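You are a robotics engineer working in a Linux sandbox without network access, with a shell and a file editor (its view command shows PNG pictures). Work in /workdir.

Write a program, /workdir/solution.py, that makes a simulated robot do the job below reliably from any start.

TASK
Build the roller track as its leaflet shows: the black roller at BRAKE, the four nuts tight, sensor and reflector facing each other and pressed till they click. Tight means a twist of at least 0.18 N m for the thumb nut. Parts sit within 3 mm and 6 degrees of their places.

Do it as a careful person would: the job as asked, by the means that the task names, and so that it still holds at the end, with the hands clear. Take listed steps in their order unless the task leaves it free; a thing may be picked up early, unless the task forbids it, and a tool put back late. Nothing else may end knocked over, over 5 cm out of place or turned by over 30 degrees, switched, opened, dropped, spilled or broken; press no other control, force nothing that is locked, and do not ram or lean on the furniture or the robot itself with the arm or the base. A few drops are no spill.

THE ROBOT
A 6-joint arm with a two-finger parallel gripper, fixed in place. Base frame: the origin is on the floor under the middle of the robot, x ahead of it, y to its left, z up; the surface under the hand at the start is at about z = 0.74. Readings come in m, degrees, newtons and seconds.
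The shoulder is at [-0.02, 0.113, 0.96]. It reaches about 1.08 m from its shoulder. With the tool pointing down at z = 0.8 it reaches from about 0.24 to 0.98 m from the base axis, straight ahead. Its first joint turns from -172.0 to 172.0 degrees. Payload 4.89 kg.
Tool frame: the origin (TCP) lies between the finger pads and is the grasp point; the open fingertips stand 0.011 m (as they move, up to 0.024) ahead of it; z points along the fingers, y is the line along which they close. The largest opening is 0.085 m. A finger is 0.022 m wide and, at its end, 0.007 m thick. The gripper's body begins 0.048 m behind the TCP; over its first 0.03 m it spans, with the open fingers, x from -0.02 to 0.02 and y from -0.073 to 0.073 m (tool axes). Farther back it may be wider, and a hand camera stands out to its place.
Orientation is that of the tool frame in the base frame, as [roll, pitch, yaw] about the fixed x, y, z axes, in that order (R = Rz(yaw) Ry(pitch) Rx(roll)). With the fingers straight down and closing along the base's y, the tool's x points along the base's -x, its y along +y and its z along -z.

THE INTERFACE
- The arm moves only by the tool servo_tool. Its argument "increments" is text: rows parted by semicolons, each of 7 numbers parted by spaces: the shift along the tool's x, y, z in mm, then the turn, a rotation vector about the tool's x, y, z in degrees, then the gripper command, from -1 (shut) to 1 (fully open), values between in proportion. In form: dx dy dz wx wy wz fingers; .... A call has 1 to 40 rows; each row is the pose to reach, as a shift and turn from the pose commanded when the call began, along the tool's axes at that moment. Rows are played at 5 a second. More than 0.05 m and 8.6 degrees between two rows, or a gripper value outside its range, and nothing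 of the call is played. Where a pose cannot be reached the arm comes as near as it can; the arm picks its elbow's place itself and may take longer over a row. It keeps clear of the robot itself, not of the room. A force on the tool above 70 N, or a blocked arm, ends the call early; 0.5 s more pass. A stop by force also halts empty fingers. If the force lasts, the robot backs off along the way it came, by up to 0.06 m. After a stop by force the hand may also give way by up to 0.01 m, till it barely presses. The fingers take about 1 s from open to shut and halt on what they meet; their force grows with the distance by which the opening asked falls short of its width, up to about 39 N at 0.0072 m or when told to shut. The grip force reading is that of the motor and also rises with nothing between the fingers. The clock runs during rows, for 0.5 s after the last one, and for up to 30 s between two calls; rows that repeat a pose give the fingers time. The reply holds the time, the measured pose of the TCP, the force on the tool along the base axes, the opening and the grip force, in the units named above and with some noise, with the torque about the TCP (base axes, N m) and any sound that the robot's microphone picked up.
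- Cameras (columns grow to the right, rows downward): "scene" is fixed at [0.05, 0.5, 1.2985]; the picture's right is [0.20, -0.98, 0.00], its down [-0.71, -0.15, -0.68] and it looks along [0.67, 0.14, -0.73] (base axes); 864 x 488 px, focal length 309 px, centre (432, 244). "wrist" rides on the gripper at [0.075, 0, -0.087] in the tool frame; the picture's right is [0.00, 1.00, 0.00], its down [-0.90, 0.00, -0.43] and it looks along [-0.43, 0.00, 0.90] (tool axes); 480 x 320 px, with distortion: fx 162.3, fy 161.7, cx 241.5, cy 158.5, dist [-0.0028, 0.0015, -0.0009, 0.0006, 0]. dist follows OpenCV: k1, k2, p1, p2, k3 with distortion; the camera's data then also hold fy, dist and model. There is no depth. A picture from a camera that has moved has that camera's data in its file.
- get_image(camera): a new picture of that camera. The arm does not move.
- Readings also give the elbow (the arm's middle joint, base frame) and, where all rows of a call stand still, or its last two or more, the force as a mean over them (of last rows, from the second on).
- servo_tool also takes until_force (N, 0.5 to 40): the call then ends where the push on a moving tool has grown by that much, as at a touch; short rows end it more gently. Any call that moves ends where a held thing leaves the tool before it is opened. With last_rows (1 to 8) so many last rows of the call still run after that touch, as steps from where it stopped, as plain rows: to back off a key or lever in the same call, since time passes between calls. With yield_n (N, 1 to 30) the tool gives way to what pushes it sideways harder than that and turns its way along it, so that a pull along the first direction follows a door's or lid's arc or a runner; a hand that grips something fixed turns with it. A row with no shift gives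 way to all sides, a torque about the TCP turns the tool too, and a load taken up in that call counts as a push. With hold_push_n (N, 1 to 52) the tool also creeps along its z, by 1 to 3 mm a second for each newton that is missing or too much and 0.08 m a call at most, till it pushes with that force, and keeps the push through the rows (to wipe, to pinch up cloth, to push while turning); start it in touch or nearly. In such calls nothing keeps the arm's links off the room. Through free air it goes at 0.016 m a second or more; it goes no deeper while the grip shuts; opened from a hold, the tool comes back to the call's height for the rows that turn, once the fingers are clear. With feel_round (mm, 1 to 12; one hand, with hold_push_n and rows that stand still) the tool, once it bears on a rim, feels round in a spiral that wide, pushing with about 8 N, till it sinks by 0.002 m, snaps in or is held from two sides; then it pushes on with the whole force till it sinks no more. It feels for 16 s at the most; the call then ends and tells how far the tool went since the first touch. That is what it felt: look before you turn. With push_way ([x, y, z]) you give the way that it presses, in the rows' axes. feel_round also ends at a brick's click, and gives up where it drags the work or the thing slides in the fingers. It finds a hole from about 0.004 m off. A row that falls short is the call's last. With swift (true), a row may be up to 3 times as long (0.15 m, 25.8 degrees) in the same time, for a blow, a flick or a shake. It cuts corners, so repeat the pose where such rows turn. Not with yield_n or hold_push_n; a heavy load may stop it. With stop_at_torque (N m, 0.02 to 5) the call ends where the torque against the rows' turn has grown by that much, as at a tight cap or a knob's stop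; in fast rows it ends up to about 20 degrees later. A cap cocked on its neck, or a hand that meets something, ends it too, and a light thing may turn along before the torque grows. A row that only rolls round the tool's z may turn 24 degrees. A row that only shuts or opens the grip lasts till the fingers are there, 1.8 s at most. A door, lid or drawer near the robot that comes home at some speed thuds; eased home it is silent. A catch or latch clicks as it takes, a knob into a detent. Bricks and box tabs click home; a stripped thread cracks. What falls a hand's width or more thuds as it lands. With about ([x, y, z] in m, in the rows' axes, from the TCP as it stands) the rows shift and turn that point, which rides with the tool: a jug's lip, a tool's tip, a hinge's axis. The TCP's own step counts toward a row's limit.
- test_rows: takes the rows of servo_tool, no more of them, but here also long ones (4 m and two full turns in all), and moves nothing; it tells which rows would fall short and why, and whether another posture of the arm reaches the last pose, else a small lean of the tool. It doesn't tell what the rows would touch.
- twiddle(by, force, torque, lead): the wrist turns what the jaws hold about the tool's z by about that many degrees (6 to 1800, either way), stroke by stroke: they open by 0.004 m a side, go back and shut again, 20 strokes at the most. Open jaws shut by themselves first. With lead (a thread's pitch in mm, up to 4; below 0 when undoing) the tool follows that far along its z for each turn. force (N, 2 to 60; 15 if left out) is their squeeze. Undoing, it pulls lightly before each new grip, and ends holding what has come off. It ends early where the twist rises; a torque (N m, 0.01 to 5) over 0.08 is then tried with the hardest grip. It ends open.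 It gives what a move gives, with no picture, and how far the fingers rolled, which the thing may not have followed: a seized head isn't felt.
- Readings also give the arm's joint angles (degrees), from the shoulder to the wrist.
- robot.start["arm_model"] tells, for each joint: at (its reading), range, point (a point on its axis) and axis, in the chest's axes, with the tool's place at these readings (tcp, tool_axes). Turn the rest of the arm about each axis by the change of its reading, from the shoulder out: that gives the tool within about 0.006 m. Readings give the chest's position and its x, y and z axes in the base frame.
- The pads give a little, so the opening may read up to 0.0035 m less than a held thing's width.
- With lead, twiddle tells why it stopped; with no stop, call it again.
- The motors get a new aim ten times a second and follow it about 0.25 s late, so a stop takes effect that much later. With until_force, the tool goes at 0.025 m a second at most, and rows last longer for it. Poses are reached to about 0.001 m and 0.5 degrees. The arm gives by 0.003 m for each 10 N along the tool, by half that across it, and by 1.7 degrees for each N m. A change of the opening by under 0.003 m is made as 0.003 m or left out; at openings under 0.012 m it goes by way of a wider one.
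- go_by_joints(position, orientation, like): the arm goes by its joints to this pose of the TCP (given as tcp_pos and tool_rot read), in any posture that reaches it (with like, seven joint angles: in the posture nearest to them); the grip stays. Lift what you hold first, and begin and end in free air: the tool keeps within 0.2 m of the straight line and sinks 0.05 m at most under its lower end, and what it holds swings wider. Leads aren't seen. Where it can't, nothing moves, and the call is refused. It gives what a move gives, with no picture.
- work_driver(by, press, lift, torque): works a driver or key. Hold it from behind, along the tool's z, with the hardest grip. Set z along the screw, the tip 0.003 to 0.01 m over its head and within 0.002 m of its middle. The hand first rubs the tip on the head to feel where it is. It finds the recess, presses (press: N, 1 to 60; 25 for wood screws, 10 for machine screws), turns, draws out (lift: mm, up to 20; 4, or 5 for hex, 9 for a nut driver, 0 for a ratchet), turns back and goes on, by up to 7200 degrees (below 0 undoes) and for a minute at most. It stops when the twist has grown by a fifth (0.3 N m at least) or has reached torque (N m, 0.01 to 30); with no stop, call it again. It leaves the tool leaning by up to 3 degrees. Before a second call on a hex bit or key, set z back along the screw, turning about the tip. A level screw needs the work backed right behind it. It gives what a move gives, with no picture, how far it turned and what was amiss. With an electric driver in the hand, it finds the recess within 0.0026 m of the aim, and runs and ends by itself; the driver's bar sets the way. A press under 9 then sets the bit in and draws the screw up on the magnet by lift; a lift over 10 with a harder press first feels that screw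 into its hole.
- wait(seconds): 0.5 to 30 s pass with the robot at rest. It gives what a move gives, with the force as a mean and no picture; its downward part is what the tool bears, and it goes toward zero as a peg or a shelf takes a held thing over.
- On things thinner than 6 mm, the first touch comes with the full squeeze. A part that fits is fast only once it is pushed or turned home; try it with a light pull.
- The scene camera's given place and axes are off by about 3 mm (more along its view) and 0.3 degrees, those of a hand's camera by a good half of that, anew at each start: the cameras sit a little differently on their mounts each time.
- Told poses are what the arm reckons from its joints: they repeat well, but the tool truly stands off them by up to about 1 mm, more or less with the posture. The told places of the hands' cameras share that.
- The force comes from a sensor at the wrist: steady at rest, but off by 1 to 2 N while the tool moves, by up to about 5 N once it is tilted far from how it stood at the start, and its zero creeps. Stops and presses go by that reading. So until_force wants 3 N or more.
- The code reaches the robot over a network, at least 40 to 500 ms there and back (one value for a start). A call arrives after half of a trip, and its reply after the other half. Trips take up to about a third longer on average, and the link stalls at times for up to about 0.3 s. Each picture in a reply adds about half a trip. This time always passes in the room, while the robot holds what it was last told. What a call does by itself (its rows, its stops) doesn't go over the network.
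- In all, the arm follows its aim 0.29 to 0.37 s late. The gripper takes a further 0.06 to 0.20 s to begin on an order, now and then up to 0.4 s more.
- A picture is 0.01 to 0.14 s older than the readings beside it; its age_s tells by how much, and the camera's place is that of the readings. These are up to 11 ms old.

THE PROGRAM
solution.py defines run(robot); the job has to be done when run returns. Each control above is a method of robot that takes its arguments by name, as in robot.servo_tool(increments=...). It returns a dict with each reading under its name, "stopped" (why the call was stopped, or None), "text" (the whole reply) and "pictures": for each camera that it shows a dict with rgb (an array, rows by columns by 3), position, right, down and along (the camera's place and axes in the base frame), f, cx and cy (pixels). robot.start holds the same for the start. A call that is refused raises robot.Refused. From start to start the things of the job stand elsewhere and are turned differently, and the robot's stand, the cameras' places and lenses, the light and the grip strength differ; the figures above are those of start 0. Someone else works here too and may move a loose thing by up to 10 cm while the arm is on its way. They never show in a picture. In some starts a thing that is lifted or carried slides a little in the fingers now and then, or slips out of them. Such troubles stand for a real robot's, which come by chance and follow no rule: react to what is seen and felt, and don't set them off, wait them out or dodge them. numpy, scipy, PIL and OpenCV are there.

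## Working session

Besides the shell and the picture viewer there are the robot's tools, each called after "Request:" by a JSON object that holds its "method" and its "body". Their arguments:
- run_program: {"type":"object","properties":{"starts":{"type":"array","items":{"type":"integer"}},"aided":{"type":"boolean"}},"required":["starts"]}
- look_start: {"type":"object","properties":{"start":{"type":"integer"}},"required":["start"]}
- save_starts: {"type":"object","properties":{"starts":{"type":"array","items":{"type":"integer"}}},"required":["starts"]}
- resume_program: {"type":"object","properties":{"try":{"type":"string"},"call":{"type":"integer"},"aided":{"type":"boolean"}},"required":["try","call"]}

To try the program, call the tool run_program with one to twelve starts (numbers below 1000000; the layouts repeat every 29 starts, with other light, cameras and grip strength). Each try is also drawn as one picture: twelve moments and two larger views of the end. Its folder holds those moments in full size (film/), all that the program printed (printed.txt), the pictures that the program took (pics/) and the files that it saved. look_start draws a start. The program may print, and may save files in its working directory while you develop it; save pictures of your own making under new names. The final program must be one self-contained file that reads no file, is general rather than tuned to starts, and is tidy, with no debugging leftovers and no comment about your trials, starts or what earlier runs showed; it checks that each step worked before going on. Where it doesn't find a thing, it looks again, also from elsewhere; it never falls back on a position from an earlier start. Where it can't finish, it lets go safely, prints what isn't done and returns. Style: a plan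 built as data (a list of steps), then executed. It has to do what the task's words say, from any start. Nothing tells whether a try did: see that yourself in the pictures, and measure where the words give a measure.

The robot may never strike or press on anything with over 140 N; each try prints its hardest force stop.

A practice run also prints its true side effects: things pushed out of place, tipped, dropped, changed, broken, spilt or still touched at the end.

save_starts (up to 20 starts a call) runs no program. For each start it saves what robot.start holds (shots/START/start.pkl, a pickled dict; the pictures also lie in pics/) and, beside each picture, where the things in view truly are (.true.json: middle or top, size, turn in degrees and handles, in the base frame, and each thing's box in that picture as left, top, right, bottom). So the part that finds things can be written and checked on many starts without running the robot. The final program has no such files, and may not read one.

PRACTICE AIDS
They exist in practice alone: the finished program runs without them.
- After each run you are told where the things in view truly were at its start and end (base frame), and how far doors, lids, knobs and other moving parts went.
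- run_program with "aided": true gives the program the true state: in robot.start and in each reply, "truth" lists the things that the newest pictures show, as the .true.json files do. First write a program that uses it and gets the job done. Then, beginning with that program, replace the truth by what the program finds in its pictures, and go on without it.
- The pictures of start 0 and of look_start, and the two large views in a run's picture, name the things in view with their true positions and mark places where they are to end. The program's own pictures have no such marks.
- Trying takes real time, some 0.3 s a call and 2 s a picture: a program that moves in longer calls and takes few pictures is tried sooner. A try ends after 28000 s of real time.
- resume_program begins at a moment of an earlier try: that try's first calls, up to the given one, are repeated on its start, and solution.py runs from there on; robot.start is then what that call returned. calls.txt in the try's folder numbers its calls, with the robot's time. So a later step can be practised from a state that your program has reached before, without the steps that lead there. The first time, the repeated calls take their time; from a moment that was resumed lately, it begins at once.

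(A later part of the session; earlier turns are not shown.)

View /workdir/dev/c.png

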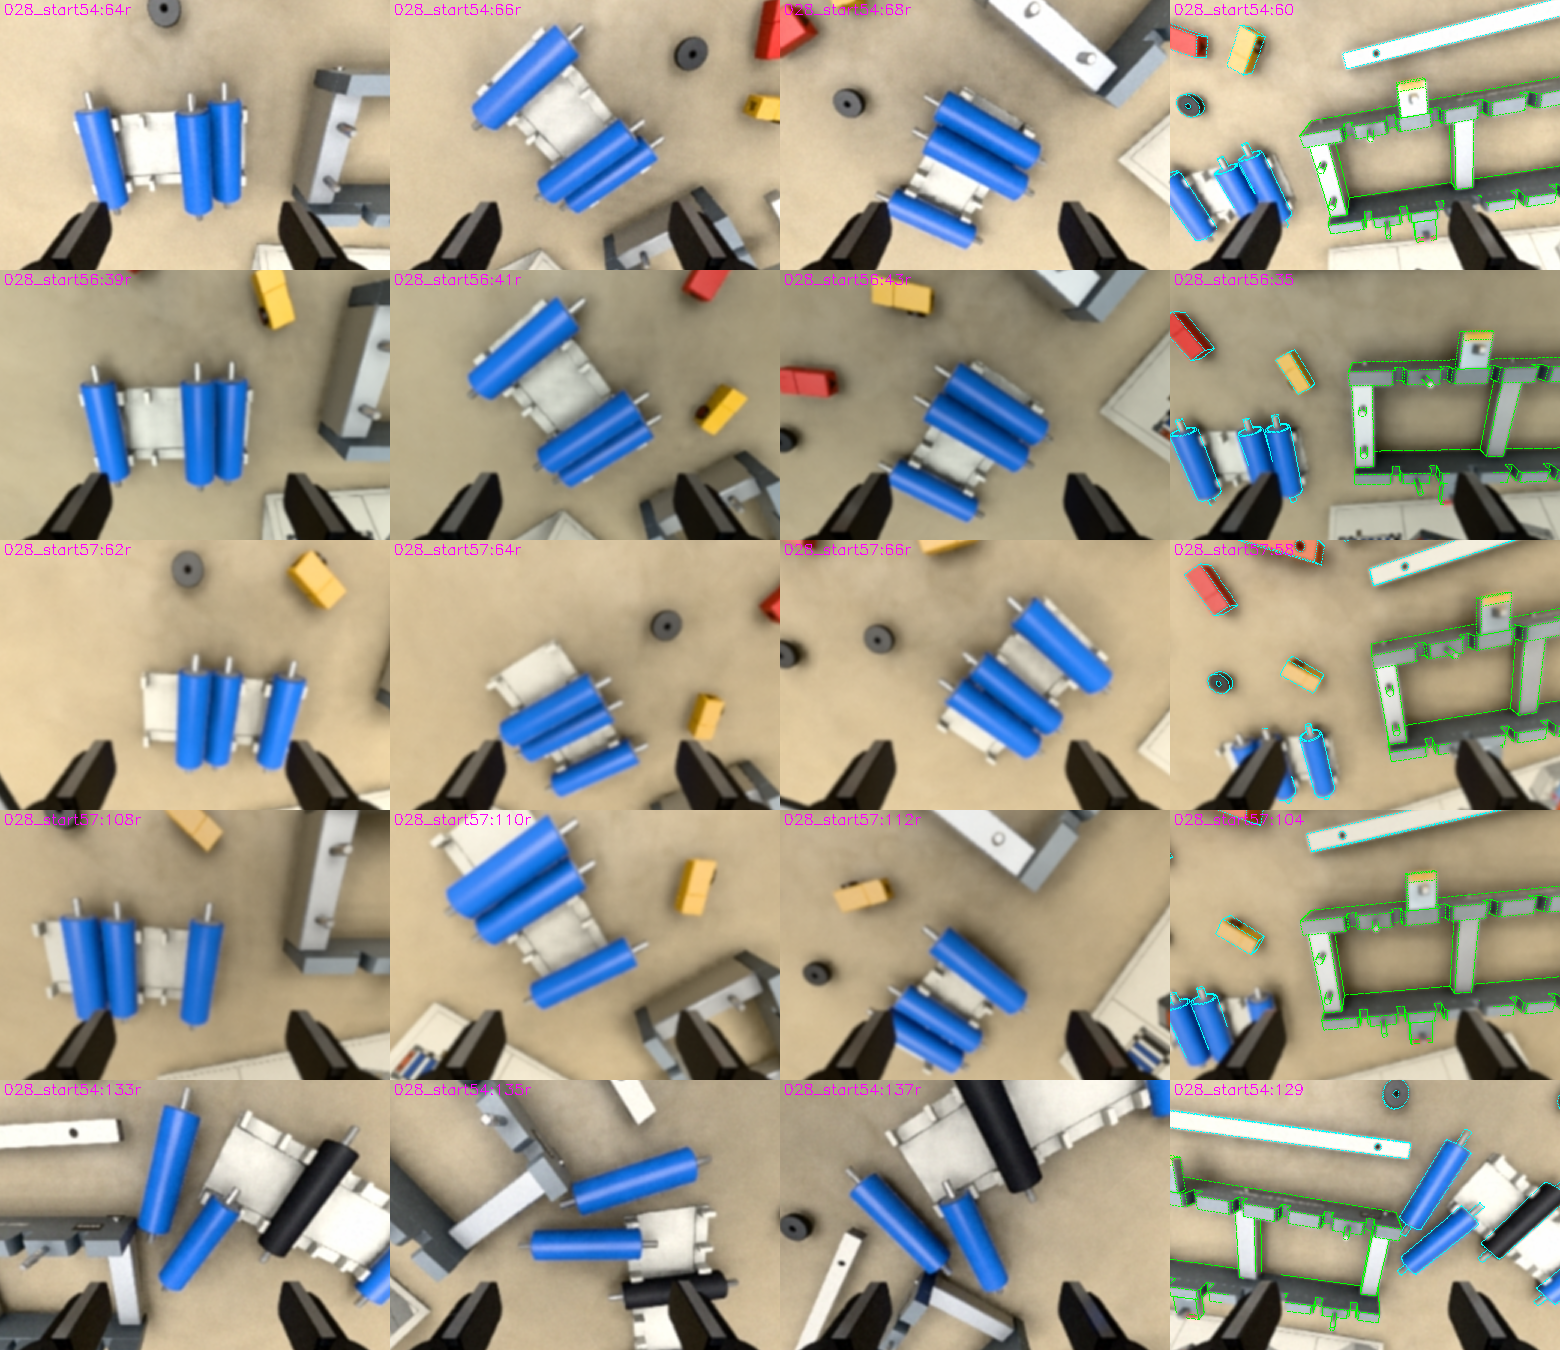

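```bash
cd /workdir; wc -l src/*.py; ls runs | tail -15; cat src/a_geom.py src/b_parts.py
```

```text
  180 src/a_geom.py
  209 src/b_parts.py
  332 src/c_see.py
  118 src/d_arm.py
  140 src/e_bench.py
  519 src/f_job.py
   70 src/z_debug.py
 1568 total
029_start62
029_start75
029_start79
029_start85
029_start95
036_start1048
036_start1053
036_start1067
036_start1090
036_start1092
036_start1095
036_start31
036_start61
036_start62
036_start95
"""Builds the roller track of the leaflet: rollers, rails, nuts, end stop, reflector and sensor.

Lengths are in mm and angles in degrees. Things are found by their colour in the hand camera's
pictures and measured by fitting the edges of their models to the edges seen.
"""
from dataclasses import dataclass, field
from functools import cache, cached_property
from heapq import heappop, heappush
from itertools import count, cycle, product

import cv2
import numpy as np
from scipy.optimize import minimize
from scipy.spatial import cKDTree
from scipy.spatial.transform import Rotation

X, Y, Z = np.eye(3)
TABLE_HEIGHT = 740.0


class Trouble(Exception):
    """Something didn't work; the step may be tried again."""


# ---------------------------------------------------------------------------------------------
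# Geometry
# ---------------------------------------------------------------------------------------------

def turn(axis, degrees):
    return cv2.Rodrigues(np.radians(degrees) * np.asarray(axis, float))[0]


def unit(v):
    v = np.asarray(v, float)
    return v / np.maximum(np.linalg.norm(v, axis=-1, keepdims=True), 1e-12)


def heading(v):
    return np.degrees(np.arctan2(v[1], v[0]))


def angle(a, b):
    return np.degrees(np.arccos(np.clip(unit(a) @ unit(b), -1, 1)))


def wrap(degrees):
    return (degrees + 180) % 360 - 180


def down(azimuth):
    """The tool pointing down, with its x (the camera's side) toward this azimuth."""
    return turn(Z, azimuth) @ np.diag([1.0, -1.0, -1.0])


class Pose:
    """A position p and a rotation R. Calling it carries points out of its own axes."""

    def __init__(self, p=(0, 0, 0), R=np.eye(3)):
        self.p, self.R = np.array(p, float), np.array(R, float)

    def __call__(self, points):
        return np.asarray(points, float) @ self.R.T + self.p

    def __mul__(self, other):
        return Pose(self(other.p), self.R @ other.R)

    def __add__(self, shift):
        return Pose(self.p + shift, self.R)

    @property
    def inv(self):
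        return Pose(-self.R.T @ self.p, self.R.T)

    @property
    def six(self):
        """Shift and rotation vector."""
        return np.r_[self.p, Rotation.from_matrix(self.R).as_rotvec(degrees=True)]

    @staticmethod
    def of(six):
        return Pose(six[:3], turn(six[3:], 1))

    def moved(self, six, about):
        """Shifted along the axes of another pose, and turned about them."""
        return about * Pose.of(six) * about.inv * self


class Shape:
    """Convex solids, which hide and obstruct, and points on the edges that a camera can see."""

    SPACING = 1.5

    def __init__(self):
        self.solids, self.corners, self.rods, self.lines = [], [], [], []

    def line(self, a, b, face1, face2):
        a, b = np.asarray(a, float), np.asarray(b, float)
        n = max(1, round(np.linalg.norm(b - a) / self.SPACING))
        points = a + np.outer((np.arange(n) + 0.5) / n, b - a)
        self.lines.append(np.hstack([points, np.tile(np.r_[unit(b - a), face1, face2], (n, 1))]))
        return self

    def prism(self, outline, low, high, at=Pose(), solid=True, edges=True):
        """A counter-clockwise outline drawn out along z."""
        flat = np.c_[np.asarray(outline, float), np.zeros(len(outline))]
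        sides = unit(np.cross(np.roll(flat, -1, 0) - flat, Z)) @ at.R.T
        bottom, top, up = at(flat + low * Z), at(flat + high * Z), at.R[:, 2]
        if solid:
            normals = np.vstack([sides, up, -up])
            self.solids.append((normals, np.sum(normals * np.vstack([bottom, top[0], bottom[0]]), 1)))
            self.corners.append(np.vstack([bottom, top]))
        for i in range(len(flat) if edges else 0):
            self.line(bottom[i - 1], bottom[i], sides[i - 1], -up)
            self.line(top[i - 1], top[i], sides[i - 1], up)
            self.line(bottom[i], top[i], sides[i - 1], sides[i])
        return self

    def box(self, xs, ys, zs, **how):
        (x0, x1), (y0, y1) = sorted(xs), sorted(ys)
        return self.prism([(x0, y0), (x1, y0), (x1, y1), (x0, y1)], *zs, **how)

    def ring(self, radius, z, facing, at=Pose(), rim=False):
        """The mouth of a hole in a face, or the rim of a rod."""
        a = np.linspace(0, 2 * np.pi, max(12, round(2 * np.pi * radius / self.SPACING)), endpoint=False)
        out = np.c_[np.cos(a), np.sin(a), 0 * a]
        face = np.tile(facing * Z, (len(a), 1))
        directions = [np.cross(Z, out), face, out if rim else face]
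        self.lines.append(np.hstack([at(radius * out + z * Z)] + [v @ at.R.T for v in directions]))
        return self

    def rod(self, radius, low, high, at=Pose(), rims=(-1, 1), edges=True):
        a = np.linspace(0, 2 * np.pi, 16, endpoint=False)
        self.prism(radius * np.c_[np.cos(a), np.sin(a)], low, high, at, edges=False)
        if edges:
            heights = np.arange(low + self.SPACING / 2, high, self.SPACING)
            self.rods.append((at(np.outer(heights, Z)), at.R[:, 2], radius))
            for facing in rims:
                self.ring(radius, high if facing > 0 else low, facing, at, rim=True)
        return self

    def edges(self, eye):
        """Points on the edges that face the eye, and the edges' directions there."""
        rows = np.vstack(self.lines)
        sight = eye - rows[:, :3]
        rows = rows[(np.sum(sight * rows[:, 6:9], 1) > 0) | (np.sum(sight * rows[:, 9:], 1) > 0)]
        points, along = [rows[:, :3]], [rows[:, 3:6]]
        for middles, axis, radius in self.rods:
            out = eye - middles[0]
            out = out - axis * (out @ axis)
            c = min(radius / max(np.linalg.norm(out), 1e-6), 0.99)
            for side in (-1, 1):
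                across = side * np.sqrt(1 - c * c) * np.cross(axis, unit(out))
                points.append(middles + radius * (c * unit(out) + across))
                along.append(np.tile(axis, (len(middles), 1)))
        return np.vstack(points), np.vstack(along)

    def hides(self, eye, points, margin=-0.15):
        hidden = np.zeros(len(points), bool)
        for normals, offsets in self.solids:
            rate = normals @ (points - eye).T
            t = (offsets + margin - normals @ eye)[:, None] / np.where(np.abs(rate) < 1e-9, 1e-9, rate)
            enters, leaves = np.where(rate < 0, t, 0).max(0), np.where(rate >= 0, t, 1).min(0)
            hidden |= np.maximum(enters, 0) < np.minimum(leaves, 1)
        return hidden

    @cached_property
    def skeleton(self):
        return np.vstack(self.corners + [np.vstack(self.lines)[::3, :3]])

    def distance(self, points):
        """How near the nearest of the points comes, up to 90 mm; below 0 inside."""
        points = points[np.all((points > self.skeleton.min(0) - 90) & (points < self.skeleton.max(0) + 90), 1)]
        return min((normals @ points.T - offsets[:, None]).max(0).min(initial=90) for normals, offsets in self.solids)

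    def gap(self, pose, other, place):
        """How near this shape, in its pose, comes to another one in its place."""
        relative = pose.inv * place
        return min(self.distance(relative(other.skeleton)), other.distance(relative.inv(self.skeleton)))


# ---------------------------------------------------------------------------------------------
# The parts. The frame's origin is on the table under its middle; its x points to the end stop
# and its y to the red bracket. A part's origin is its middle, with the axes it has when mounted.
# ---------------------------------------------------------------------------------------------

SLOTS = [-146 + 46 * k for k in range(7)]          # the first is the one marked BRAKE
STUDS = list(product((-123, 107), (-60, 60)))
STUD_TOP, RAIL_TOP, PLATE_TOP = 88, 76, 60
PEG_X, PEG_Y, PEG_TOP = 61, 86, 74
PIN_X, PIN_TOP = 168, 64
CRADLE_HEIGHT = 6                                  # how far it holds a roller off the table
ALONG_X, ALONG_Y = Pose(R=np.c_[Y, Z, X]), Pose(R=turn(X, -90))
ON_TABLE = (30, 30, 0, 0, 0, 20)                   # how far a pose may be off, axis by axis
RELEASE = 6                                        # how much wider the fingers open at a seat
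FINGERTIP = 23.7                                   # ahead of the TCP, with the fingers nearly shut


def fingertip(opening):
    """How far ahead of the TCP the fingertips stand; they swing back as they open."""
    return np.sqrt(57.5 ** 2 - (opening / 2 - 5.7) ** 2) - 33.6


def frame_shape():
    shape = Shape()
    outline = [(-180, 4), (180, 4), (180, PLATE_TOP)]
    for x in SLOTS[::-1]:
        outline += [(x + 7.4, PLATE_TOP), (x + 4.5, 57), (x + 4.5, 43),
                    (x - 4.5, 43), (x - 4.5, 57), (x - 7.4, PLATE_TOP)]
    outline.append((-180, PLATE_TOP))
    for side in (-1, 1):
        plate = sorted((53 * side, 67 * side))
        shape.prism(outline, *plate, at=Pose(R=turn(X, 90)), solid=False)
        shape.box((-180, 180), plate, (4, 43), edges=False)
        for tooth in zip([-180] + [x + 4.5 for x in SLOTS], [x - 4.5 for x in SLOTS] + [180]):
            shape.box(tooth, plate, (42, PLATE_TOP - 1), edges=False)
        shape.rod(3.8, 44, PIN_TOP - 1, Pose((PIN_X, 25 * side, 0)), rims=(1,))
        shape.box((PEG_X - 13.2, PEG_X + 13.2), (67 * side, 100 * side), (48.3, PLATE_TOP))
        shape.box((PEG_X - 4, PEG_X + 4), (PEG_Y * side - 4, PEG_Y * side + 4), (PLATE_TOP, PEG_TOP), edges=False)
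        shape.line((PEG_X - 12, 93 * side, PLATE_TOP), (PEG_X + 12, 93 * side, PLATE_TOP), Z, Z)
    for x, y in STUDS:
        shape.rod(2.8, PLATE_TOP, STUD_TOP - 1.5, Pose((x, y, 0)), rims=(1,))
    for x, top in ((-165.2, 23), (0, 23.8), (PIN_X, 43.8)):
        shape.box((x - 10.9, x + 10.9), (-53, 53), (4, top))
    return shape


def drilled_bar(half, radius, holes):
    shape = Shape().box(*[(-h, h) for h in half])
    for hole, facing in product(holes, (-1, 1)):
        shape.ring(radius, facing * half[2], facing, Pose((*hole, 0)))
    return shape


@dataclass
class Grasp:
    tool: Pose          # in the part's axes
    width: float
    cost: float = 0.0


def grasp(contact, approach, closing, past, width, cost=0.0):
    """The pads meet the part round the contact point; the fingertips reach so far past it."""
    approach = unit(approach)
    axes = np.c_[np.cross(closing, approach), closing, approach]
    return Grasp(Pose(np.asarray(contact, float) - (fingertip(width) - past) * approach, axes), width, cost)


def turning_grasps(half, closing, width, middle=(0, 0, 0)):
    """Grasps of a block over each face and slanting over each edge round the closing axis."""
    a, b = [axis for axis in (X, Y, Z) if not axis @ closing]
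    found = []
    for sign_a, sign_b, slant, side in product((-1, 1), (-1, 1), (0, 35, 45, 55, 90), (-1, 1)):
        c, s = np.cos(np.radians(slant)), np.sin(np.radians(slant))
        inset = min(a @ half, b @ half, 11)
        contact = middle + sign_a * a * (a @ half - inset) * (slant < 90) + sign_b * b * (b @ half - inset) * (slant > 0)
        rooms = [(2 * (axis @ half) - inset - 2.5 - 11 * across) / ahead
                 for axis, ahead, across in ((a, c, s), (b, s, c)) if ahead > 0.1]
        found.append(grasp(contact, -sign_a * c * a - sign_b * s * b, side * closing, min(*rooms, 7), width))
    return found


@dataclass(eq=False)
class Kind:
    name: str
    colour: str
    shape: Shape
    rests: list = None              # the ways it can lie on the table, as poses over the table
    symmetries: list = None
    grasps: list = None             # those with which it can be mounted
    turning: list = field(default_factory=list)     # those with which it can be turned over
    faces: list = ()                # for each: points a mm apart, its normal, and the points' tints
    patches: list = ()              # the corners of its places of another colour
    margin: float = 5.0             # between finger and part before the fingers shut
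    clarity: float = 0.78           # the share of its edges that shows in a good picture
    play: tuple = (3, 1, 1, 0.1, 4, 0.5)            # how far it may be off in the fingers


def resting(shape, *rotations):
    return [Pose(-Z * (np.vstack(shape.corners) @ R.T)[:, 2].min(), R) for R in rotations]


def spins(axis, angles):
    return [Pose(R=turn(axis, a)) for a in angles]


def roller_kind(name, colour):
    shape = Shape().rod(15, -48.7, 48.7, ALONG_Y, rims=())
    for end in (-1, 1):
        shape.ring(15, 48.9 * end, -end, ALONG_Y).ring(14.2, 49.7 * end, end, ALONG_Y).ring(12, 50 * end, end, ALONG_Y)
        shape.rod(3.9, *sorted((51 * end, 66 * end)), ALONG_Y, rims=(end,))
    grasps = [grasp((0, shift, 0), turn(X, lean) @ -Z, X, past, 30, cost=(10 - past) + abs(shift) / 2)
              for lean in (10, 0, -8, -15, -21, -27, -33, -39, -45)
              for past, shift in ((10, 0), (7.5, 0), (5.5, 0), (7, -6), (6, 9))]
    symmetries = [a * b for a in spins(Z, (0, 180)) for b in spins(Y, (0, -8, 8, -15, 15, -30, 30, -42, 42))]
    ends = Shape().rod(12, -51, -49, ALONG_Y).rod(12, 49, 51, ALONG_Y).corners
    return Kind(name, colour, shape, [Pose((15 + CRADLE_HEIGHT) * Z)], symmetries, grasps, patches=ends, margin=6)


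def rail_kind():
    shape = drilled_bar((150, 8, 8), 3.65, [(-115, 0), (115, 0)])
    grasps = [grasp((x, 0, 0), -Z, -Y, 5, 16, cost) for x, cost in ((26, 0), (40, 6), (55, 14))]
    return Kind("guide rail", "white", shape, resting(shape, np.eye(3)), spins(Z, (0, 180)), grasps, clarity=0.95)


def nut_kind():
    shape = Shape().rod(12.9, -2, 7.2).rod(7, -7.4, -1, rims=(-1,)).ring(3, 7.2, 1).ring(3, -7.4, -1)
    grasps = [grasp((0, 0, 2.5), turn(Y, lean) @ -Z, Y, 6.5 - abs(lean) / 8, 26) for lean in (0, 10, -10, 20, -20)]
    for side, slant in product((-1, 1), (35, 45, 55, 125)):
        # The fingertips' corners keep just off the table, whether the nut lies flat or stands on its rim.
        approach = turn(Y, side * slant) @ -Z
        tip = np.sign(approach) * ((10.5, 0, 4.9) - 11 * np.abs(approach[::-1]))
        grasps.append(grasp(tip, approach, Y, 0, 26))
    rests = resting(shape, *[turn(Y, a) for a in (0, 180, 90, -90)])
    return Kind("thumb nut", "dark", shape, rests, spins(Z, range(0, 360, 15)), grasps[:1], grasps[1:],
                clarity=0.5, play=(2, 0.5, 0.6, 0, 0, 0))


def stop_kind():
    half = np.array([9, 40, 18])
    shape = drilled_bar(half, 4.4, [(0, -25), (0, 25)])
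    grasps = [grasp((0, 0, 6), turn(X, lean) @ -Z, X, 8, 18) for lean in (0, -10, -20, 10, 20)]
    symmetries = [a * b for a in spins(Z, (0, 180)) for b in spins(Y, (0, 180))]
    return Kind("end stop", "orange", shape, resting(shape, np.eye(3), turn(Y, 90)), symmetries, grasps,
                turning_grasps(half, Y, 80))


def optic_kind(name, colour, window):
    """Sensor and reflector: a block with a socket below, an arrow on top and a window toward y."""
    half = np.array([11, 9, 22])
    shape = Shape().box(*[(-h, h) for h in half])
    if window == "lens":
        shape.rod(8, 8, 13, Pose((0, 0, 11)) * ALONG_Y, edges=False)
    else:
        shape.box((-9, 9), (8, 11.5), (0, 20), edges=False)
    depth = np.vstack(shape.corners)[:, 1].max()
    faces = []
    for axis, side in product((X, Y, Z), (-1, 1)):
        x, y, z = np.array(list(product(*[[side * h] if a else np.arange(2 - h, h - 1) for a, h in zip(axis, half)]))).T
        pane = (y == 9) & (np.hypot(x, z - 11) < 8 if window == "lens" else z >= 0)
        arrow, socket = (z == 22) & (y > -6) & (abs(x) < (6 - y) * 0.55), (z == -22) & (abs(x) < 5) & (abs(y) < 5)
        points = np.c_[x, np.where(pane, depth, y), z]
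        blur = np.exp(-np.sum((points[:, None] - points) ** 2, 2) / 4.5)
        faces.append((points, side * axis, blur @ np.select([pane, arrow, socket], [0.2, 0, 0.45], 1) / blur.sum(1)))
    rests = resting(shape, np.eye(3), *[turn(X, 90) @ turn(Z, a) for a in (0, 90, 180, 270)], turn(X, 180))
    grasps = [grasp((0, 0, 11), -Z, side * X, 11, 22) for side in (-1, 1)]
    turning = (turning_grasps(half, X, 22) + turning_grasps(half, Y, 9 + depth, (0, (depth - 9) / 2, 0)))
    return Kind(name, colour, shape, rests, [Pose()], grasps, turning, faces, shape.corners[1:],
                margin=7, clarity=0.72, play=(3, 1, 1, 0.1, 1, 0.5))


SEAM = np.array([(*side * half * axis + along * np.cross(Z, axis) - 6 * Z, *side * axis)
                 for axis, half in ((X, 11), (Y, 9)) for side in (-1, 1) for along in range(-7, 8)])
FRAME = frame_shape()
BLUE_ROLLER, BLACK_ROLLER = roller_kind("blue roller", "blue"), roller_kind("black roller", "dark")
RAIL, NUT, END_STOP = rail_kind(), nut_kind(), stop_kind()
SENSOR, REFLECTOR = optic_kind("sensor", "yellow", "lens"), optic_kind("reflector", "red", "mirror")
TRACK = Kind("frame", None, FRAME)
CRADLE = Kind("cradle", None, Shape().box((-25, 25), (-48, 48), (-20, 0)))
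CRADLE_FLOOR = Kind("cradle's floor", None, Shape().box((-45, 45), (-30, 30), (-21, -17)))
LEAFLET = Kind("leaflet", None, Shape().prism([(135, 0), (260, 0), (260, 300), (215, 300)], -215, 215, ALONG_X))
ROLLERS = [BLUE_ROLLER, BLACK_ROLLER]
KINDS = [*ROLLERS, RAIL, NUT, END_STOP, SENSOR, REFLECTOR]


@dataclass(eq=False)
class Thing:
    kind: Kind
    pose: Pose
    score: float = 0.0
    seen_from: float = np.inf       # the camera's distance; more, if only a part of it showed
    sure: bool = False              # whether it is known which way round it lies


@cache
def hand_shape(opening):
    """Fingers, their linkages, palm, wrist and camera, in the tool's axes."""
    h = opening / 2
    tip, crank = fingertip(opening), 0.58 - np.arcsin((h - 5.7) / 57.5)
    elbow = np.array([30.6, -83.5]) + 37.7 * np.array([np.cos(crank), np.sin(crank)])
    finger = [(h, tip), (h, tip - 44), (h + 13, tip - 44), (h + 11, tip - 6), (h + 7, tip)]
    linkage = [(h + 2, tip - 42), (8, -78), (30, -90), elbow, (h + 31, tip - 49), (h + 12, tip - 39)]
    shape = Shape()
    for half in spins(Z, (0, 180)):
        for outline, depth in ((finger, 11), (linkage, 15)):
            shape.prism(cv2.convexHull(np.float32(outline))[:, 0], -depth, depth, half * ALONG_X)
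    shape.box((-32, 32), (-38, 38), (-80, -62)).box((-40, 40), (-45, 45), (-150, -75))
    return shape.box((-55, 55), (-55, 55), (-290, -150)).box((55, 100), (-22, 22), (-120, -74))
```

```bash
cd /workdir; cat src/c_see.py
```

```text
# ---------------------------------------------------------------------------------------------
# Seeing
# ---------------------------------------------------------------------------------------------

MOUNT_SPREAD = (0.35, 0.35, 0.7, 0.035, 0.035, 0.035)
TABLE_COLOUR = np.array([170, 154, 125], np.float32)
GAMMA = 1.7     # blur makes bright things look larger, unless pixels are raised to this power
BLOOM = 0.4     # by how many pixels a burnt-out white still spreads


def table_colour(rgb):
    """Of the pale colours that fill much of the picture, the table top's is the most yellowish."""
    warm, yellowish = -np.diff(np.log(rgb + 8)).transpose(2, 0, 1)
    pale = (rgb[..., 0] > 70) & (warm > -0.08) & (warm < 0.32)
    counts, bins = np.histogram(yellowish[pale], 20, (0.02, 0.42))
    tan = pale & (np.abs(yellowish - bins[:-1][counts >= 0.15 * counts.max()][-1] + 0.02) < 0.08)
    return np.median(rgb[tan], 0) if tan.mean() > 0.02 else TABLE_COLOUR


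def colour_masks(rgb):
    """Sorts the pixels by colour, with the table top as the measure of cast and brightness."""
    even = rgb * (TABLE_COLOUR / table_colour(rgb)).astype(np.float32)
    hue, saturation, value = cv2.split(cv2.cvtColor(even, cv2.COLOR_RGB2HSV))
    bare = (hue > 24) & (hue < 56) & (saturation > 0.16) & (saturation < 0.42) & (value > 55)
    around = [cv2.blur(cv2.blur(v, (41, 41)), (41, 41)) for v in (value * bare, bare.astype(np.float32))]
    light = value / ((around[0] + 0.5) / (around[1] + 0.5 / TABLE_COLOUR[0]))
    vivid = value * saturation > 25
    neutral = (saturation < 0.15) | ((hue > 150) & (hue < 280) & (saturation < 0.36))
    return {"table": bare,
            "blue": vivid & (hue > 200) & (hue < 240) & (saturation > 0.42),
            "red": vivid & ((hue > 340) | (hue < 13)) & (saturation > 0.3),
            "orange": vivid & (hue >= 13) & (hue < 31) & (saturation > 0.42),
            "yellow": vivid & (hue > 33) & (hue < 60) & (saturation > np.interp(light, (0.5, 0.9, 1), (0.66, 0.46, 0.34))),
            "white": (saturation < 0.17) & ((light > 1.08) | (rgb.min(2) > 240)),
            "dark": ~vivid & (light < np.where(neutral, 0.8, np.interp(saturation, (0.15, 0.3), (0.75, 0.42)))),
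            "grey": neutral,
            "glare": rgb[..., 0] > 248}


class View:
    """A picture with its camera. told is the camera's pose as the robot gives it."""

    def __init__(self, picture, mount=Pose()):
        axes = np.array([picture["right"], picture["down"], picture["along"]]).T
        self.told = Pose(1000 * np.array(picture["position"]), Rotation.from_matrix(axes).as_matrix())
        self.eye = self.told * mount
        self.focal = np.array([picture["f"], picture.get("fy", picture["f"])], float)
        self.centre = np.array([picture["cx"], picture["cy"]], float)
        self.dist = np.array(picture.get("dist", np.zeros(5)), float)
        self.rgb = cv2.GaussianBlur(picture["rgb"].astype(np.float32), (0, 0), 0.6)
        self.light = cv2.GaussianBlur((picture["rgb"].astype(np.float32) / 255) ** GAMMA, (0, 0), 0.6)
        self.colours = colour_masks(self.rgb)
        self.free = np.zeros(self.rgb.shape[:2], bool)
        self.free[3:-3, 3:-3] = True

    def project(self, points):
        q = (points - self.eye.p) @ self.eye.R
        x, y = (np.clip(q[..., i] / np.maximum(q[..., 2], 1e-3), -4, 4) for i in (0, 1))
        r = x * x + y * y
        k1, k2, p1, p2, k3 = self.dist
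        m = 1 + r * (k1 + r * (k2 + r * k3))
        bent = [x * m + 2 * p1 * x * y + p2 * (r + 2 * x * x), y * m + p1 * (r + 2 * y * y) + 2 * p2 * x * y]
        return np.stack(bent, -1) * self.focal + self.centre

    def ground(self, pixels, height):
        """Where the rays through these pixels come down to this height."""
        flat = (np.asarray(pixels, float) - self.centre) / self.focal
        rays = np.c_[flat, np.ones(len(flat))] @ self.eye.R.T
        return self.eye.p + rays * ((height - self.eye.p[2]) / np.minimum(rays[:, 2:], -1e-3))

    def at(self, mask, points):
        """The mask's values where the points appear; nought outside the picture."""
        pixels = np.rint(self.project(points)).astype(int)
        inside = np.all((pixels >= 0) & (pixels < mask.shape[::-1]), -1)
        pixels[~inside] = 0
        return mask[pixels[..., 1], pixels[..., 0]] * inside

    def cover(self, hulls, grow=0):
        """The pixels covered by the convex hulls of these sets of points."""
        mask = np.zeros(self.free.shape, np.uint8)
        for points in hulls:
            if np.any((points - self.eye.p) @ self.eye.R[:, 2] > 5):
                cv2.fillConvexPoly(mask, cv2.convexHull(np.rint(16 * self.project(points)).astype(np.int32)), 1, shift=4)
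        return (cv2.dilate(mask, np.ones((2 * grow + 1,) * 2)) if grow else mask) > 0

    def outline(self, shape, pose, grow=0):
        return self.cover([pose(corners) for corners in shape.corners], grow)

    def mask_hand(self, tool, opening, grow):
        """Leaves the gripper out of the picture's free part."""
        self.free &= ~self.cover([tool(corners) for corners in hand_shape(round(opening)).corners[:5]], grow)


def match_edges(view, shape, pose, reach, others):
    """For the model's visible edge points: the image's normals, how far along them the nearest
    edge lies, and how clear it is."""
    eye = pose.inv(view.eye.p)
    points, along = shape.edges(eye)
    keep = view.at(view.free, pose(points))
    points, along = points[keep], along[keep]
    keep = ~shape.hides(eye, points)
    points, along = pose(points[keep]), along[keep] @ pose.R.T
    for other, place in others:
        keep = ~other.hides(place.inv(view.eye.p), place.inv(points), 1.5)
        points, along = points[keep], along[keep]
    pixels = view.project(points)
    tangents = unit(view.project(points + 0.5 * along) - pixels)
    normals = tangents[:, ::-1] * [1, -1]
    pairs = cKDTree(pixels).query_pairs(2.6, output_type="ndarray")
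    gaps = pixels[pairs[:, 0]] - pixels[pairs[:, 1]]
    crowded = pairs[np.abs(np.einsum("nkc,nc->nk", normals[pairs], gaps)).max(1) > 0.9]
    keep = ~np.isin(np.arange(len(points)), crowded)
    if not keep.any():
        return None
    points, pixels, tangents, normals = points[keep], pixels[keep], tangents[keep], normals[keep]
    steps = np.arange(-reach - 1, reach + 1.1, 0.5)
    lines = pixels[:, None] + steps[:, None] * normals[:, None]
    profile = 0
    for k in (-1, 0, 1):
        spots = (lines + k * tangents[:, None]).astype(np.float32)
        profile = profile + cv2.remap(view.light, spots, None, cv2.INTER_CUBIC, borderMode=cv2.BORDER_REPLICATE) / 3
    burnt = profile.min(2) > 0.96
    profile *= 255 / GAMMA / (profile.mean(1, keepdims=True) + 0.004) ** (1 - 1 / GAMMA)
    slope = np.linalg.norm(profile[:, 2:] - profile[:, :-2], axis=2)
    before, here, after, steps = slope[:, :-2], slope[:, 1:-1], slope[:, 2:], steps[2:-2]
    merit = ((here >= before) & (here > after)) * np.sqrt(here) * np.exp(-(steps / reach) ** 2)
    best = np.arange(len(points)), merit.argmax(1)
    bend = np.minimum(before[best] - 2 * here[best] + after[best], -1e-6)
    offsets = steps[best[1]] + np.clip(0.25 * (before[best] - after[best]) / bend, -0.5, 0.5)
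    sides = [burnt[best[0], np.clip(best[1] + 2 + k, 0, burnt.shape[1] - 1)].astype(float) for k in (-4, 4)]
    offsets += BLOOM * (sides[1] - sides[0])
    return points, normals, offsets, np.clip((here[best] - 3) / 14, 0, 1) * (merit[best] > 0)


def fit(views, shape, pose, spread, about=None, reaches=(4, 3, 2, 2, 1.5), others=(), attached=(), mount=None,
        directions=1.6):
    """Moves the pose, about the given axes and as freely as spread allows, till the model's edges
    lie on those seen. Attached things move with it; others only hide. With mount, the camera's
    error of mounting is fitted as well. Returns the pose, the share of the edges that agree, and
    the mount. Rare directions count more, and full agreement takes edges in so many directions."""
    about = about or Pose(pose.p)
    spread = np.r_[spread, np.zeros(6) if mount is None else MOUNT_SPREAD]
    stiffness, total, agreement = 1 / np.maximum(spread, 1e-5) ** 2, np.zeros(12), 0.0
    for reach in reaches:
        normal, pull, shares = np.diag(stiffness), -stiffness * total, []
        group = [(shape, pose)] + [(thing.kind.shape, pose * thing.pose) for thing in attached]
        hiding = group + [(thing.kind.shape, thing.pose) for thing in others]
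        for view in views:
            found = [match_edges(view, *member, reach, [h for h in hiding if h is not member]) for member in group]
            if not any(found):
                continue
            points, normals, offsets, clear = map(np.concatenate, zip(*filter(None, found)))
            q = view.eye.inv(points)
            lateral = normals * view.focal / q[:, 2:]
            g = np.c_[lateral, -np.sum(lateral * q[:, :2], 1) / q[:, 2]]
            world = g @ view.eye.R.T
            jacobian = np.c_[world @ about.R, np.radians(np.cross(points - about.p, world)) @ about.R,
                             -g, -np.radians(np.cross(q, g))]
            weights = clear / (1 + (offsets / max(0.45, 0.35 * reach)) ** 2)
            normal += jacobian.T @ (jacobian * weights[:, None])
            pull += jacobian.T @ (weights * offsets)
            rarity = np.sum(normals @ np.linalg.inv(normals.T @ normals + 3 * np.eye(2)) * normals, 1)
            shares.append(rarity @ ((np.abs(offsets) < 0.7) & (clear > 0.1)) / max(rarity.sum(), directions))
        if not shares:
            return pose, 0.0, mount
        step = np.linalg.solve(normal, pull)
        total += step
        pose, about, agreement = pose.moved(step[:6], about), about + about.R @ step[:3], np.mean(shares)
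        if mount is not None:
            mount = mount * Pose.of(step[6:])
            for view in views:
                view.eye = view.told * mount
    return pose, agreement, mount


def best_fit(view, kind, guesses, spread, enough, others=(), **how):
    """Fits from one guess after the other, till one agrees well enough in edges and colour.
    The later the guess, the better it has to be."""
    best, bar = None, -1
    for i, guess in enumerate(guesses):
        pose, agreement, _ = fit([view], kind.shape, guess, spread, others=others, **how)
        if kind.colour:
            agreement *= min(1, 0.4 + colour_share(view, kind, pose, others))
        if agreement - 0.003 * i > bar:
            best, bar = (pose, agreement), agreement - 0.003 * i + 0.04
        if best[1] > enough:
            break
    return best


def visible(view, usable, kind, pose):
    """The share of a part's edges that lies in usable pixels."""
    return view.at(usable, pose(kind.shape.edges(pose.inv(view.eye.p))[0])).mean()


def bareness(view, spot):
    """The share of a hand-sized patch round the spot that shows bare table."""
    patch = np.array([(x, y, 0) for x, y in product(range(-45, 46, 9), repeat=2)])
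    return view.at(view.colours["table"] & view.free, spot + patch).mean()


def colour_share(view, kind, pose, others=()):
    """How much of the visible outline of the part's body has the part's colour."""
    inside = view.cover([pose(kind.shape.corners[0])]) & view.free & ~view.cover(map(pose, kind.patches))
    for other in others:
        inside &= ~view.outline(other.kind.shape, other.pose)
    if kind.colour in ("yellow", "orange", "red"):      # glare gives these the table's colour
        inside &= view.colours[kind.colour] | ~view.colours["glare"]
    return (inside & view.colours[kind.colour]).sum() / max(inside.sum(), 15)


def evidence(view, kind, pose):
    """How well arrow, socket, window and seam show where this pose puts them, in pixels."""
    def pixels(points, normals):
        eye = pose.inv(view.eye.p)
        facing = np.maximum(np.sum(unit(eye - points) * normals, 1) - 0.25, 0)
        shown = view.at(view.free, pose(points)) & ~kind.shape.hides(eye, points)
        return shown * facing * view.focal.prod() / np.sum((eye - points) ** 2, 1)

    red = np.array([view.at(view.rgb[..., 0], pose(SEAM[:, :3] + z * Z)) for z in (-3, -0.6, 0.6, 3)]) + 5
    total = pixels(SEAM[:, :3], SEAM[:, 3:]) @ np.clip(12 * (1 - red[1:3].min(0) / red[::3].min(0)), -1, 1)
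    for points, normal, tints in kind.faces:
        weights = pixels(points, normal)
        if weights.any():
            shifts = np.array(list(product((-1, 0, 1), repeat=3)))
            seen = view.at(view.light[..., 0] - view.light[..., 2], pose(points + shifts[shifts @ normal == 0, None]))
            seen = seen / max(np.percentile(seen[:, weights > 0], 80), 0.012)
            total -= (16 if normal[2] else 3) * np.min(np.minimum((seen - tints) ** 2, 0.6) @ weights)
    return total


def attitudes(views, thing, middle):
    """The two likeliest ways in which a part could lie at this spot of the table."""
    kind, found = thing.kind, []
    spread = (9, 9, 1, 2, 2, 9) if kind.faces else (9, 9, 0.03, 0, 0, 9)    # a block tips if it lies on its window
    yaw = heading(thing.pose.R[:, 0 if abs(thing.pose.R[2, 0]) < 0.5 else 1])
    for rest, swing in product(kind.rests, range(0, 360, 30)):
        pose = Pose(middle, turn(Z, yaw + swing)) * rest
        pose, agreement, _ = fit(views, kind.shape, pose, spread, reaches=(5, 3, 2, 2, 1.5))
        score = 60 * agreement + sum(evidence(view, kind, pose) for view in views) if kind.faces else 200 * agreement
        found.append(Thing(kind, pose, score - 20 * (rest.R[2, 2] < -0.5)))
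    best, *others = sorted(found, key=lambda other: -other.score)
    same = [best.pose * symmetry for symmetry in kind.symmetries]
    return best, next(other for other in others if all(np.trace(pose.R.T @ other.pose.R) < 2.4 for pose in same))


def match_blob(view, kind, rest, blob, usable):
    """The pose, lying as rest does, whose outline best covers a blob, and how well it does."""
    rows, columns = np.nonzero(blob)
    spots = view.ground(np.c_[columns, rows], rest.p[2])
    middle = np.r_[spots[:, :2].mean(0), 0]
    pad = 10 + int(0.3 * max(np.ptp(rows), np.ptp(columns)))
    top, left = max(rows.min() - pad, 0), max(columns.min() - pad, 0)
    window = np.s_[top:rows.max() + pad, left:columns.max() + pad]
    seen, counted = blob[window], usable[window]

    def placed(v):
        return Pose(middle + [v[0], v[1], 0], turn(Z, v[2])) * rest

    def misfit(v):
        mask, pose = np.zeros(seen.shape, np.uint8), placed(v)
        window_shows = kind.faces and pose.inv(view.eye.p)[1] > 0
        for corners, shade in zip(kind.shape.corners, (1, 0) if window_shows else (1,)):
            pixels = view.project(pose(corners)) - (left, top)
            cv2.fillConvexPoly(mask, cv2.convexHull(np.rint(16 * pixels).astype(np.int32)), shade, shift=4)
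        mask = (mask > 0) & counted
        return -(mask & seen).sum() / (mask | seen).sum()

    longest = heading(np.linalg.svd(spots[:, :2] - middle[:2], full_matrices=False)[2][0])
    start = min(([0, 0, longest + a] for a in range(0, 360 if kind.faces else 180, 15)), key=misfit)
    simplex = start + np.vstack([np.zeros(3), np.diag([5, 5, 5])])
    best = minimize(misfit, start, method="Nelder-Mead", options={"initial_simplex": simplex, "maxfev": 60})
    return placed(best.x), -best.fun


def detect(view, kind, table, hidden):
    """The parts of this kind that lie on the table, outside the hidden pixels."""
    usable = view.free & ~hidden
    mask = (view.colours[kind.colour] & usable).astype(np.uint8)
    if kind.colour == "dark":
        mask = cv2.morphologyEx(mask, cv2.MORPH_OPEN, np.ones((3, 3)))
    mask = cv2.morphologyEx(mask, cv2.MORPH_CLOSE, np.ones((3, 3)))
    blobs, labels, stats, middles = cv2.connectedComponentsWithStats(mask)
    size = np.sort(np.ptp(kind.shape.corners[0], axis=0))
    things = []
    for i in range(1, blobs):
        sight = view.ground(middles[i:i + 1], table + 15)[0] - view.eye.p
        area = stats[i, 4] * (sight @ view.eye.R[:, 2]) ** 3 / np.linalg.norm(sight) / view.focal.prod()
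        if stats[i, 4] < 20 or angle(sight, -Z) > 62 or not 0.35 * size[0] * size[1] < area < 2.2 * size[1] * size[2]:
            continue
        blob = labels == i
        near, far = (cv2.dilate(blob.astype(np.uint8), np.ones((k, k))) > 0 for k in (7, 17))
        if view.colours["table"][far & ~near & usable].sum() < 0.2 * (far & ~near & usable).sum():
            continue
        best = None
        for rest in kind.rests:
            pose, overlap = match_blob(view, kind, rest + table * Z, blob, usable)
            if overlap < 0.4:
                continue
            guesses = [pose + shift * unit(sight * (1, 1, 0)) for shift in (0, -4, -8, 4)]
            pose, agreement = best_fit(view, kind, guesses, ON_TABLE, 0.85)
            whole = max(visible(view, usable, kind, pose), 0.1)
            thing = Thing(kind, pose, (overlap + 2 * agreement) / 3 * whole ** 0.5, np.linalg.norm(sight) / whole)
            thing.dbg = (round(overlap, 2), round(agreement, 2), round(whole, 2))  #D
            if best is None or thing.score > best.score:
                best = thing
        if best is not None and best.score > (0.72 if kind.colour == "dark" else 0.55):
            things.append(best)
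    return things


def frame_guess(view, table):
    """Where grey bars round two windows of bare table show, or None. The ends aren't told apart."""
    cell = 5
    middle = view.ground([view.centre], table)[0]
    grid = np.stack(np.meshgrid(*[np.arange(-950, 950, cell)] * 2, [0]), -1)[:, :, 0] + middle + 35 * Z
    plan = (view.at(view.colours["grey"] & view.free, grid).astype(np.float32)
            - view.at(view.colours["table"] & view.free, grid))
    u, v = np.meshgrid(*[np.arange(-230, 231, cell)] * 2)
    best, found = 0.8, None
    for yaw in range(0, 180, 3):
        x, y = np.abs(np.tensordot(turn(Z, -yaw)[:2, :2], [u, v], 1))
        bars = (x < 180) & (y < 68) & ((y > 52) | (x < 11) | (x > 155))
        bare = ((x > 25) & (x < 135) & (y < 35)) | ((x < 180) & (y > 85) & (y < 110))
        scores = cv2.matchTemplate(plan, (bars / bars.sum() - bare / bare.sum()).astype(np.float32), cv2.TM_CCORR)
        row, column = np.unravel_index(scores.argmax(), scores.shape)
        if scores.max() > best:
            best, found = scores.max(), Pose(grid[row + len(u) // 2, column + len(u) // 2] - 35 * Z, turn(Z, yaw))
    frame_guess.best = best  #D
    return found
```

```bash
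cd /workdir; cat src/d_arm.py
```

```text
# ---------------------------------------------------------------------------------------------
# Moving
# ---------------------------------------------------------------------------------------------

class Arm:
    """Moves the tool along straight lines, within the range of the elbow and the wrist."""

    WRIST, OFFSET, LINK = 242, 134, 100     # TCP to wrist centre, and on to the forearm's end
    STRETCH, ROLL = 812, 168                # the elbow stays short of straight
    TWIST = 0.27                            # N m; a nut counts as tight from 0.18 on

    def __init__(self, robot):
        self.robot, start = robot, robot.start
        self.shoulder = 1000 * np.add(start["chest position"], start["arm_model"]["point"][0])
        self.opening, self.snapped = 85.0, False
        self.note(start)

    def note(self, reply):
        self.reply, self.width = reply, 1000 * reply["grip_width"]
        self.pose = Pose(1000 * np.array(reply["tcp_pos"]),
                         Rotation.from_euler("xyz", reply["tool_rot"], degrees=True).as_matrix())
        self.snapped |= "snap" in reply["text"] or "click" in reply["text"]
        return reply["stopped"]

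    def wrist(self, p, z):
        """For a TCP and its z: the first wrist joint's two ends, and the second one's axis."""
        centre = p - self.WRIST * z
        out = centre - self.shoulder
        side = turn(Z, heading(out) - np.degrees(np.arcsin(min(self.OFFSET / np.hypot(*out[:2]), 1)))) @ Y
        axis = unit(np.cross(z, side))
        return centre - self.LINK * axis - np.outer((self.OFFSET, 0), side), axis

    def posture(self, pose):
        """How far the arm is stretched, and the last joint's angle."""
        x, z = pose.R[:, 0], pose.R[:, 2]
        ends, axis = self.wrist(pose.p, z)
        return np.linalg.norm(ends[0] - self.shoulder), np.degrees(np.arctan2(np.cross(x, axis) @ z, -axis @ x))

    def reaches(self, *poses, spare=0):
        return all(220 < stretch < self.STRETCH - spare and abs(roll) < self.ROLL
                   for stretch, roll in map(self.posture, poses))

    def drawn_in(self, pose):
        """The pose, brought toward the shoulder as far as it takes to reach it."""
        for _ in range(3):
            excess = max(self.posture(pose)[0] - self.STRETCH, 0)
            pose = pose + 1.05 * excess * unit((self.shoulder - pose.p) * (1, 1, 0))
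        return pose

    def path(self, start, goal, step):
        """The poses of the rows. The last joint turns evenly, so it never passes its limits."""
        rolls = self.posture(start)[1], self.posture(goal)[1]

        def between(t):
            p, z = start.p + t * (goal.p - start.p), unit(start.R[:, 2] + t * (goal.R[:, 2] - start.R[:, 2]))
            x = turn(z, rolls[0] + t * (rolls[1] - rolls[0])) @ -self.wrist(p, z)[1]
            return Pose(p, np.c_[x, np.cross(z, x), z])

        rows = 1
        while rows < 200:
            poses = [between(k / rows) for k in range(1, rows)] + [goal]
            steps = np.array([(a.inv * b).six for a, b in zip([start] + poses, poses)])
            worst = np.max(np.linalg.norm(steps.reshape(-1, 2, 3), axis=2) / (step, 7.5))
            if worst <= 1:
                return [self.drawn_in(pose) for pose in poses]
            rows = max(rows + 1, int(rows * worst))
        raise Trouble("the arm has no smooth way there")

    def play(self, poses, **options):
        """Plays the poses as rows; tells why they were stopped, or None."""
        for i in range(0, len(poses), 40):
            rows = [[*(self.pose.inv * pose).six, self.opening / 42.5 - 1] for pose in poses[i:i + 40]]
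            text = "; ".join(" ".join(f"{value:.3f}" for value in row) for row in rows)
            if self.note(self.robot.servo_tool(increments=text, **options)):
                break
        return self.reply["stopped"]

    def through(self, *goals, step=35, **options):
        poses, goals = [], [self.drawn_in(goal) for goal in goals]
        for start, goal in zip([self.pose] + goals, goals):
            poses += self.path(start, goal, step)
        return self.play(poses + poses[-1:], **options)

    def move(self, *goals, **options):
        """A move on which nothing is to be met."""
        if self.through(*goals, **options):
            raise Trouble(self.reply["stopped"])
        if np.linalg.norm(self.pose.p - self.drawn_in(goals[-1]).p) > 15:
            raise Trouble("the arm didn't get where it was sent")

    def touch(self, goal, force=6, step=2):
        """Goes slowly toward the goal till the tool meets something; tells whether it did.
        The force reading wavers, so a touch has to come twice."""
        return all(self.through(goal, step=step, until_force=force) for _ in range(2))

    def sink(self, goal):
        """Goes slowly down toward the goal for as long as the tool gets any lower."""
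        height = np.inf
        while self.pose.p[2] < height - 1:
            height = self.pose.p[2]
            if not self.through(goal, step=1.5, until_force=6):
                return

    def fingers(self, opening):
        self.opening = float(np.clip(opening, 0, 85))
        self.play([self.pose])

    def feel_round(self):
        """Spirals round under a light push downward, till the held part sinks in."""
        self.play([self.pose] * 5, hold_push_n=12, feel_round=3, push_way=(-self.pose.R[2]).tolist())

    def twiddle(self, degrees):
        """Screws the nut between the fingers down; tells why it stopped, or None."""
        stopped = self.note(self.robot.twiddle(by=degrees, force=15, torque=self.TWIST, lead=1))
        self.opening = self.width
        return stopped
```

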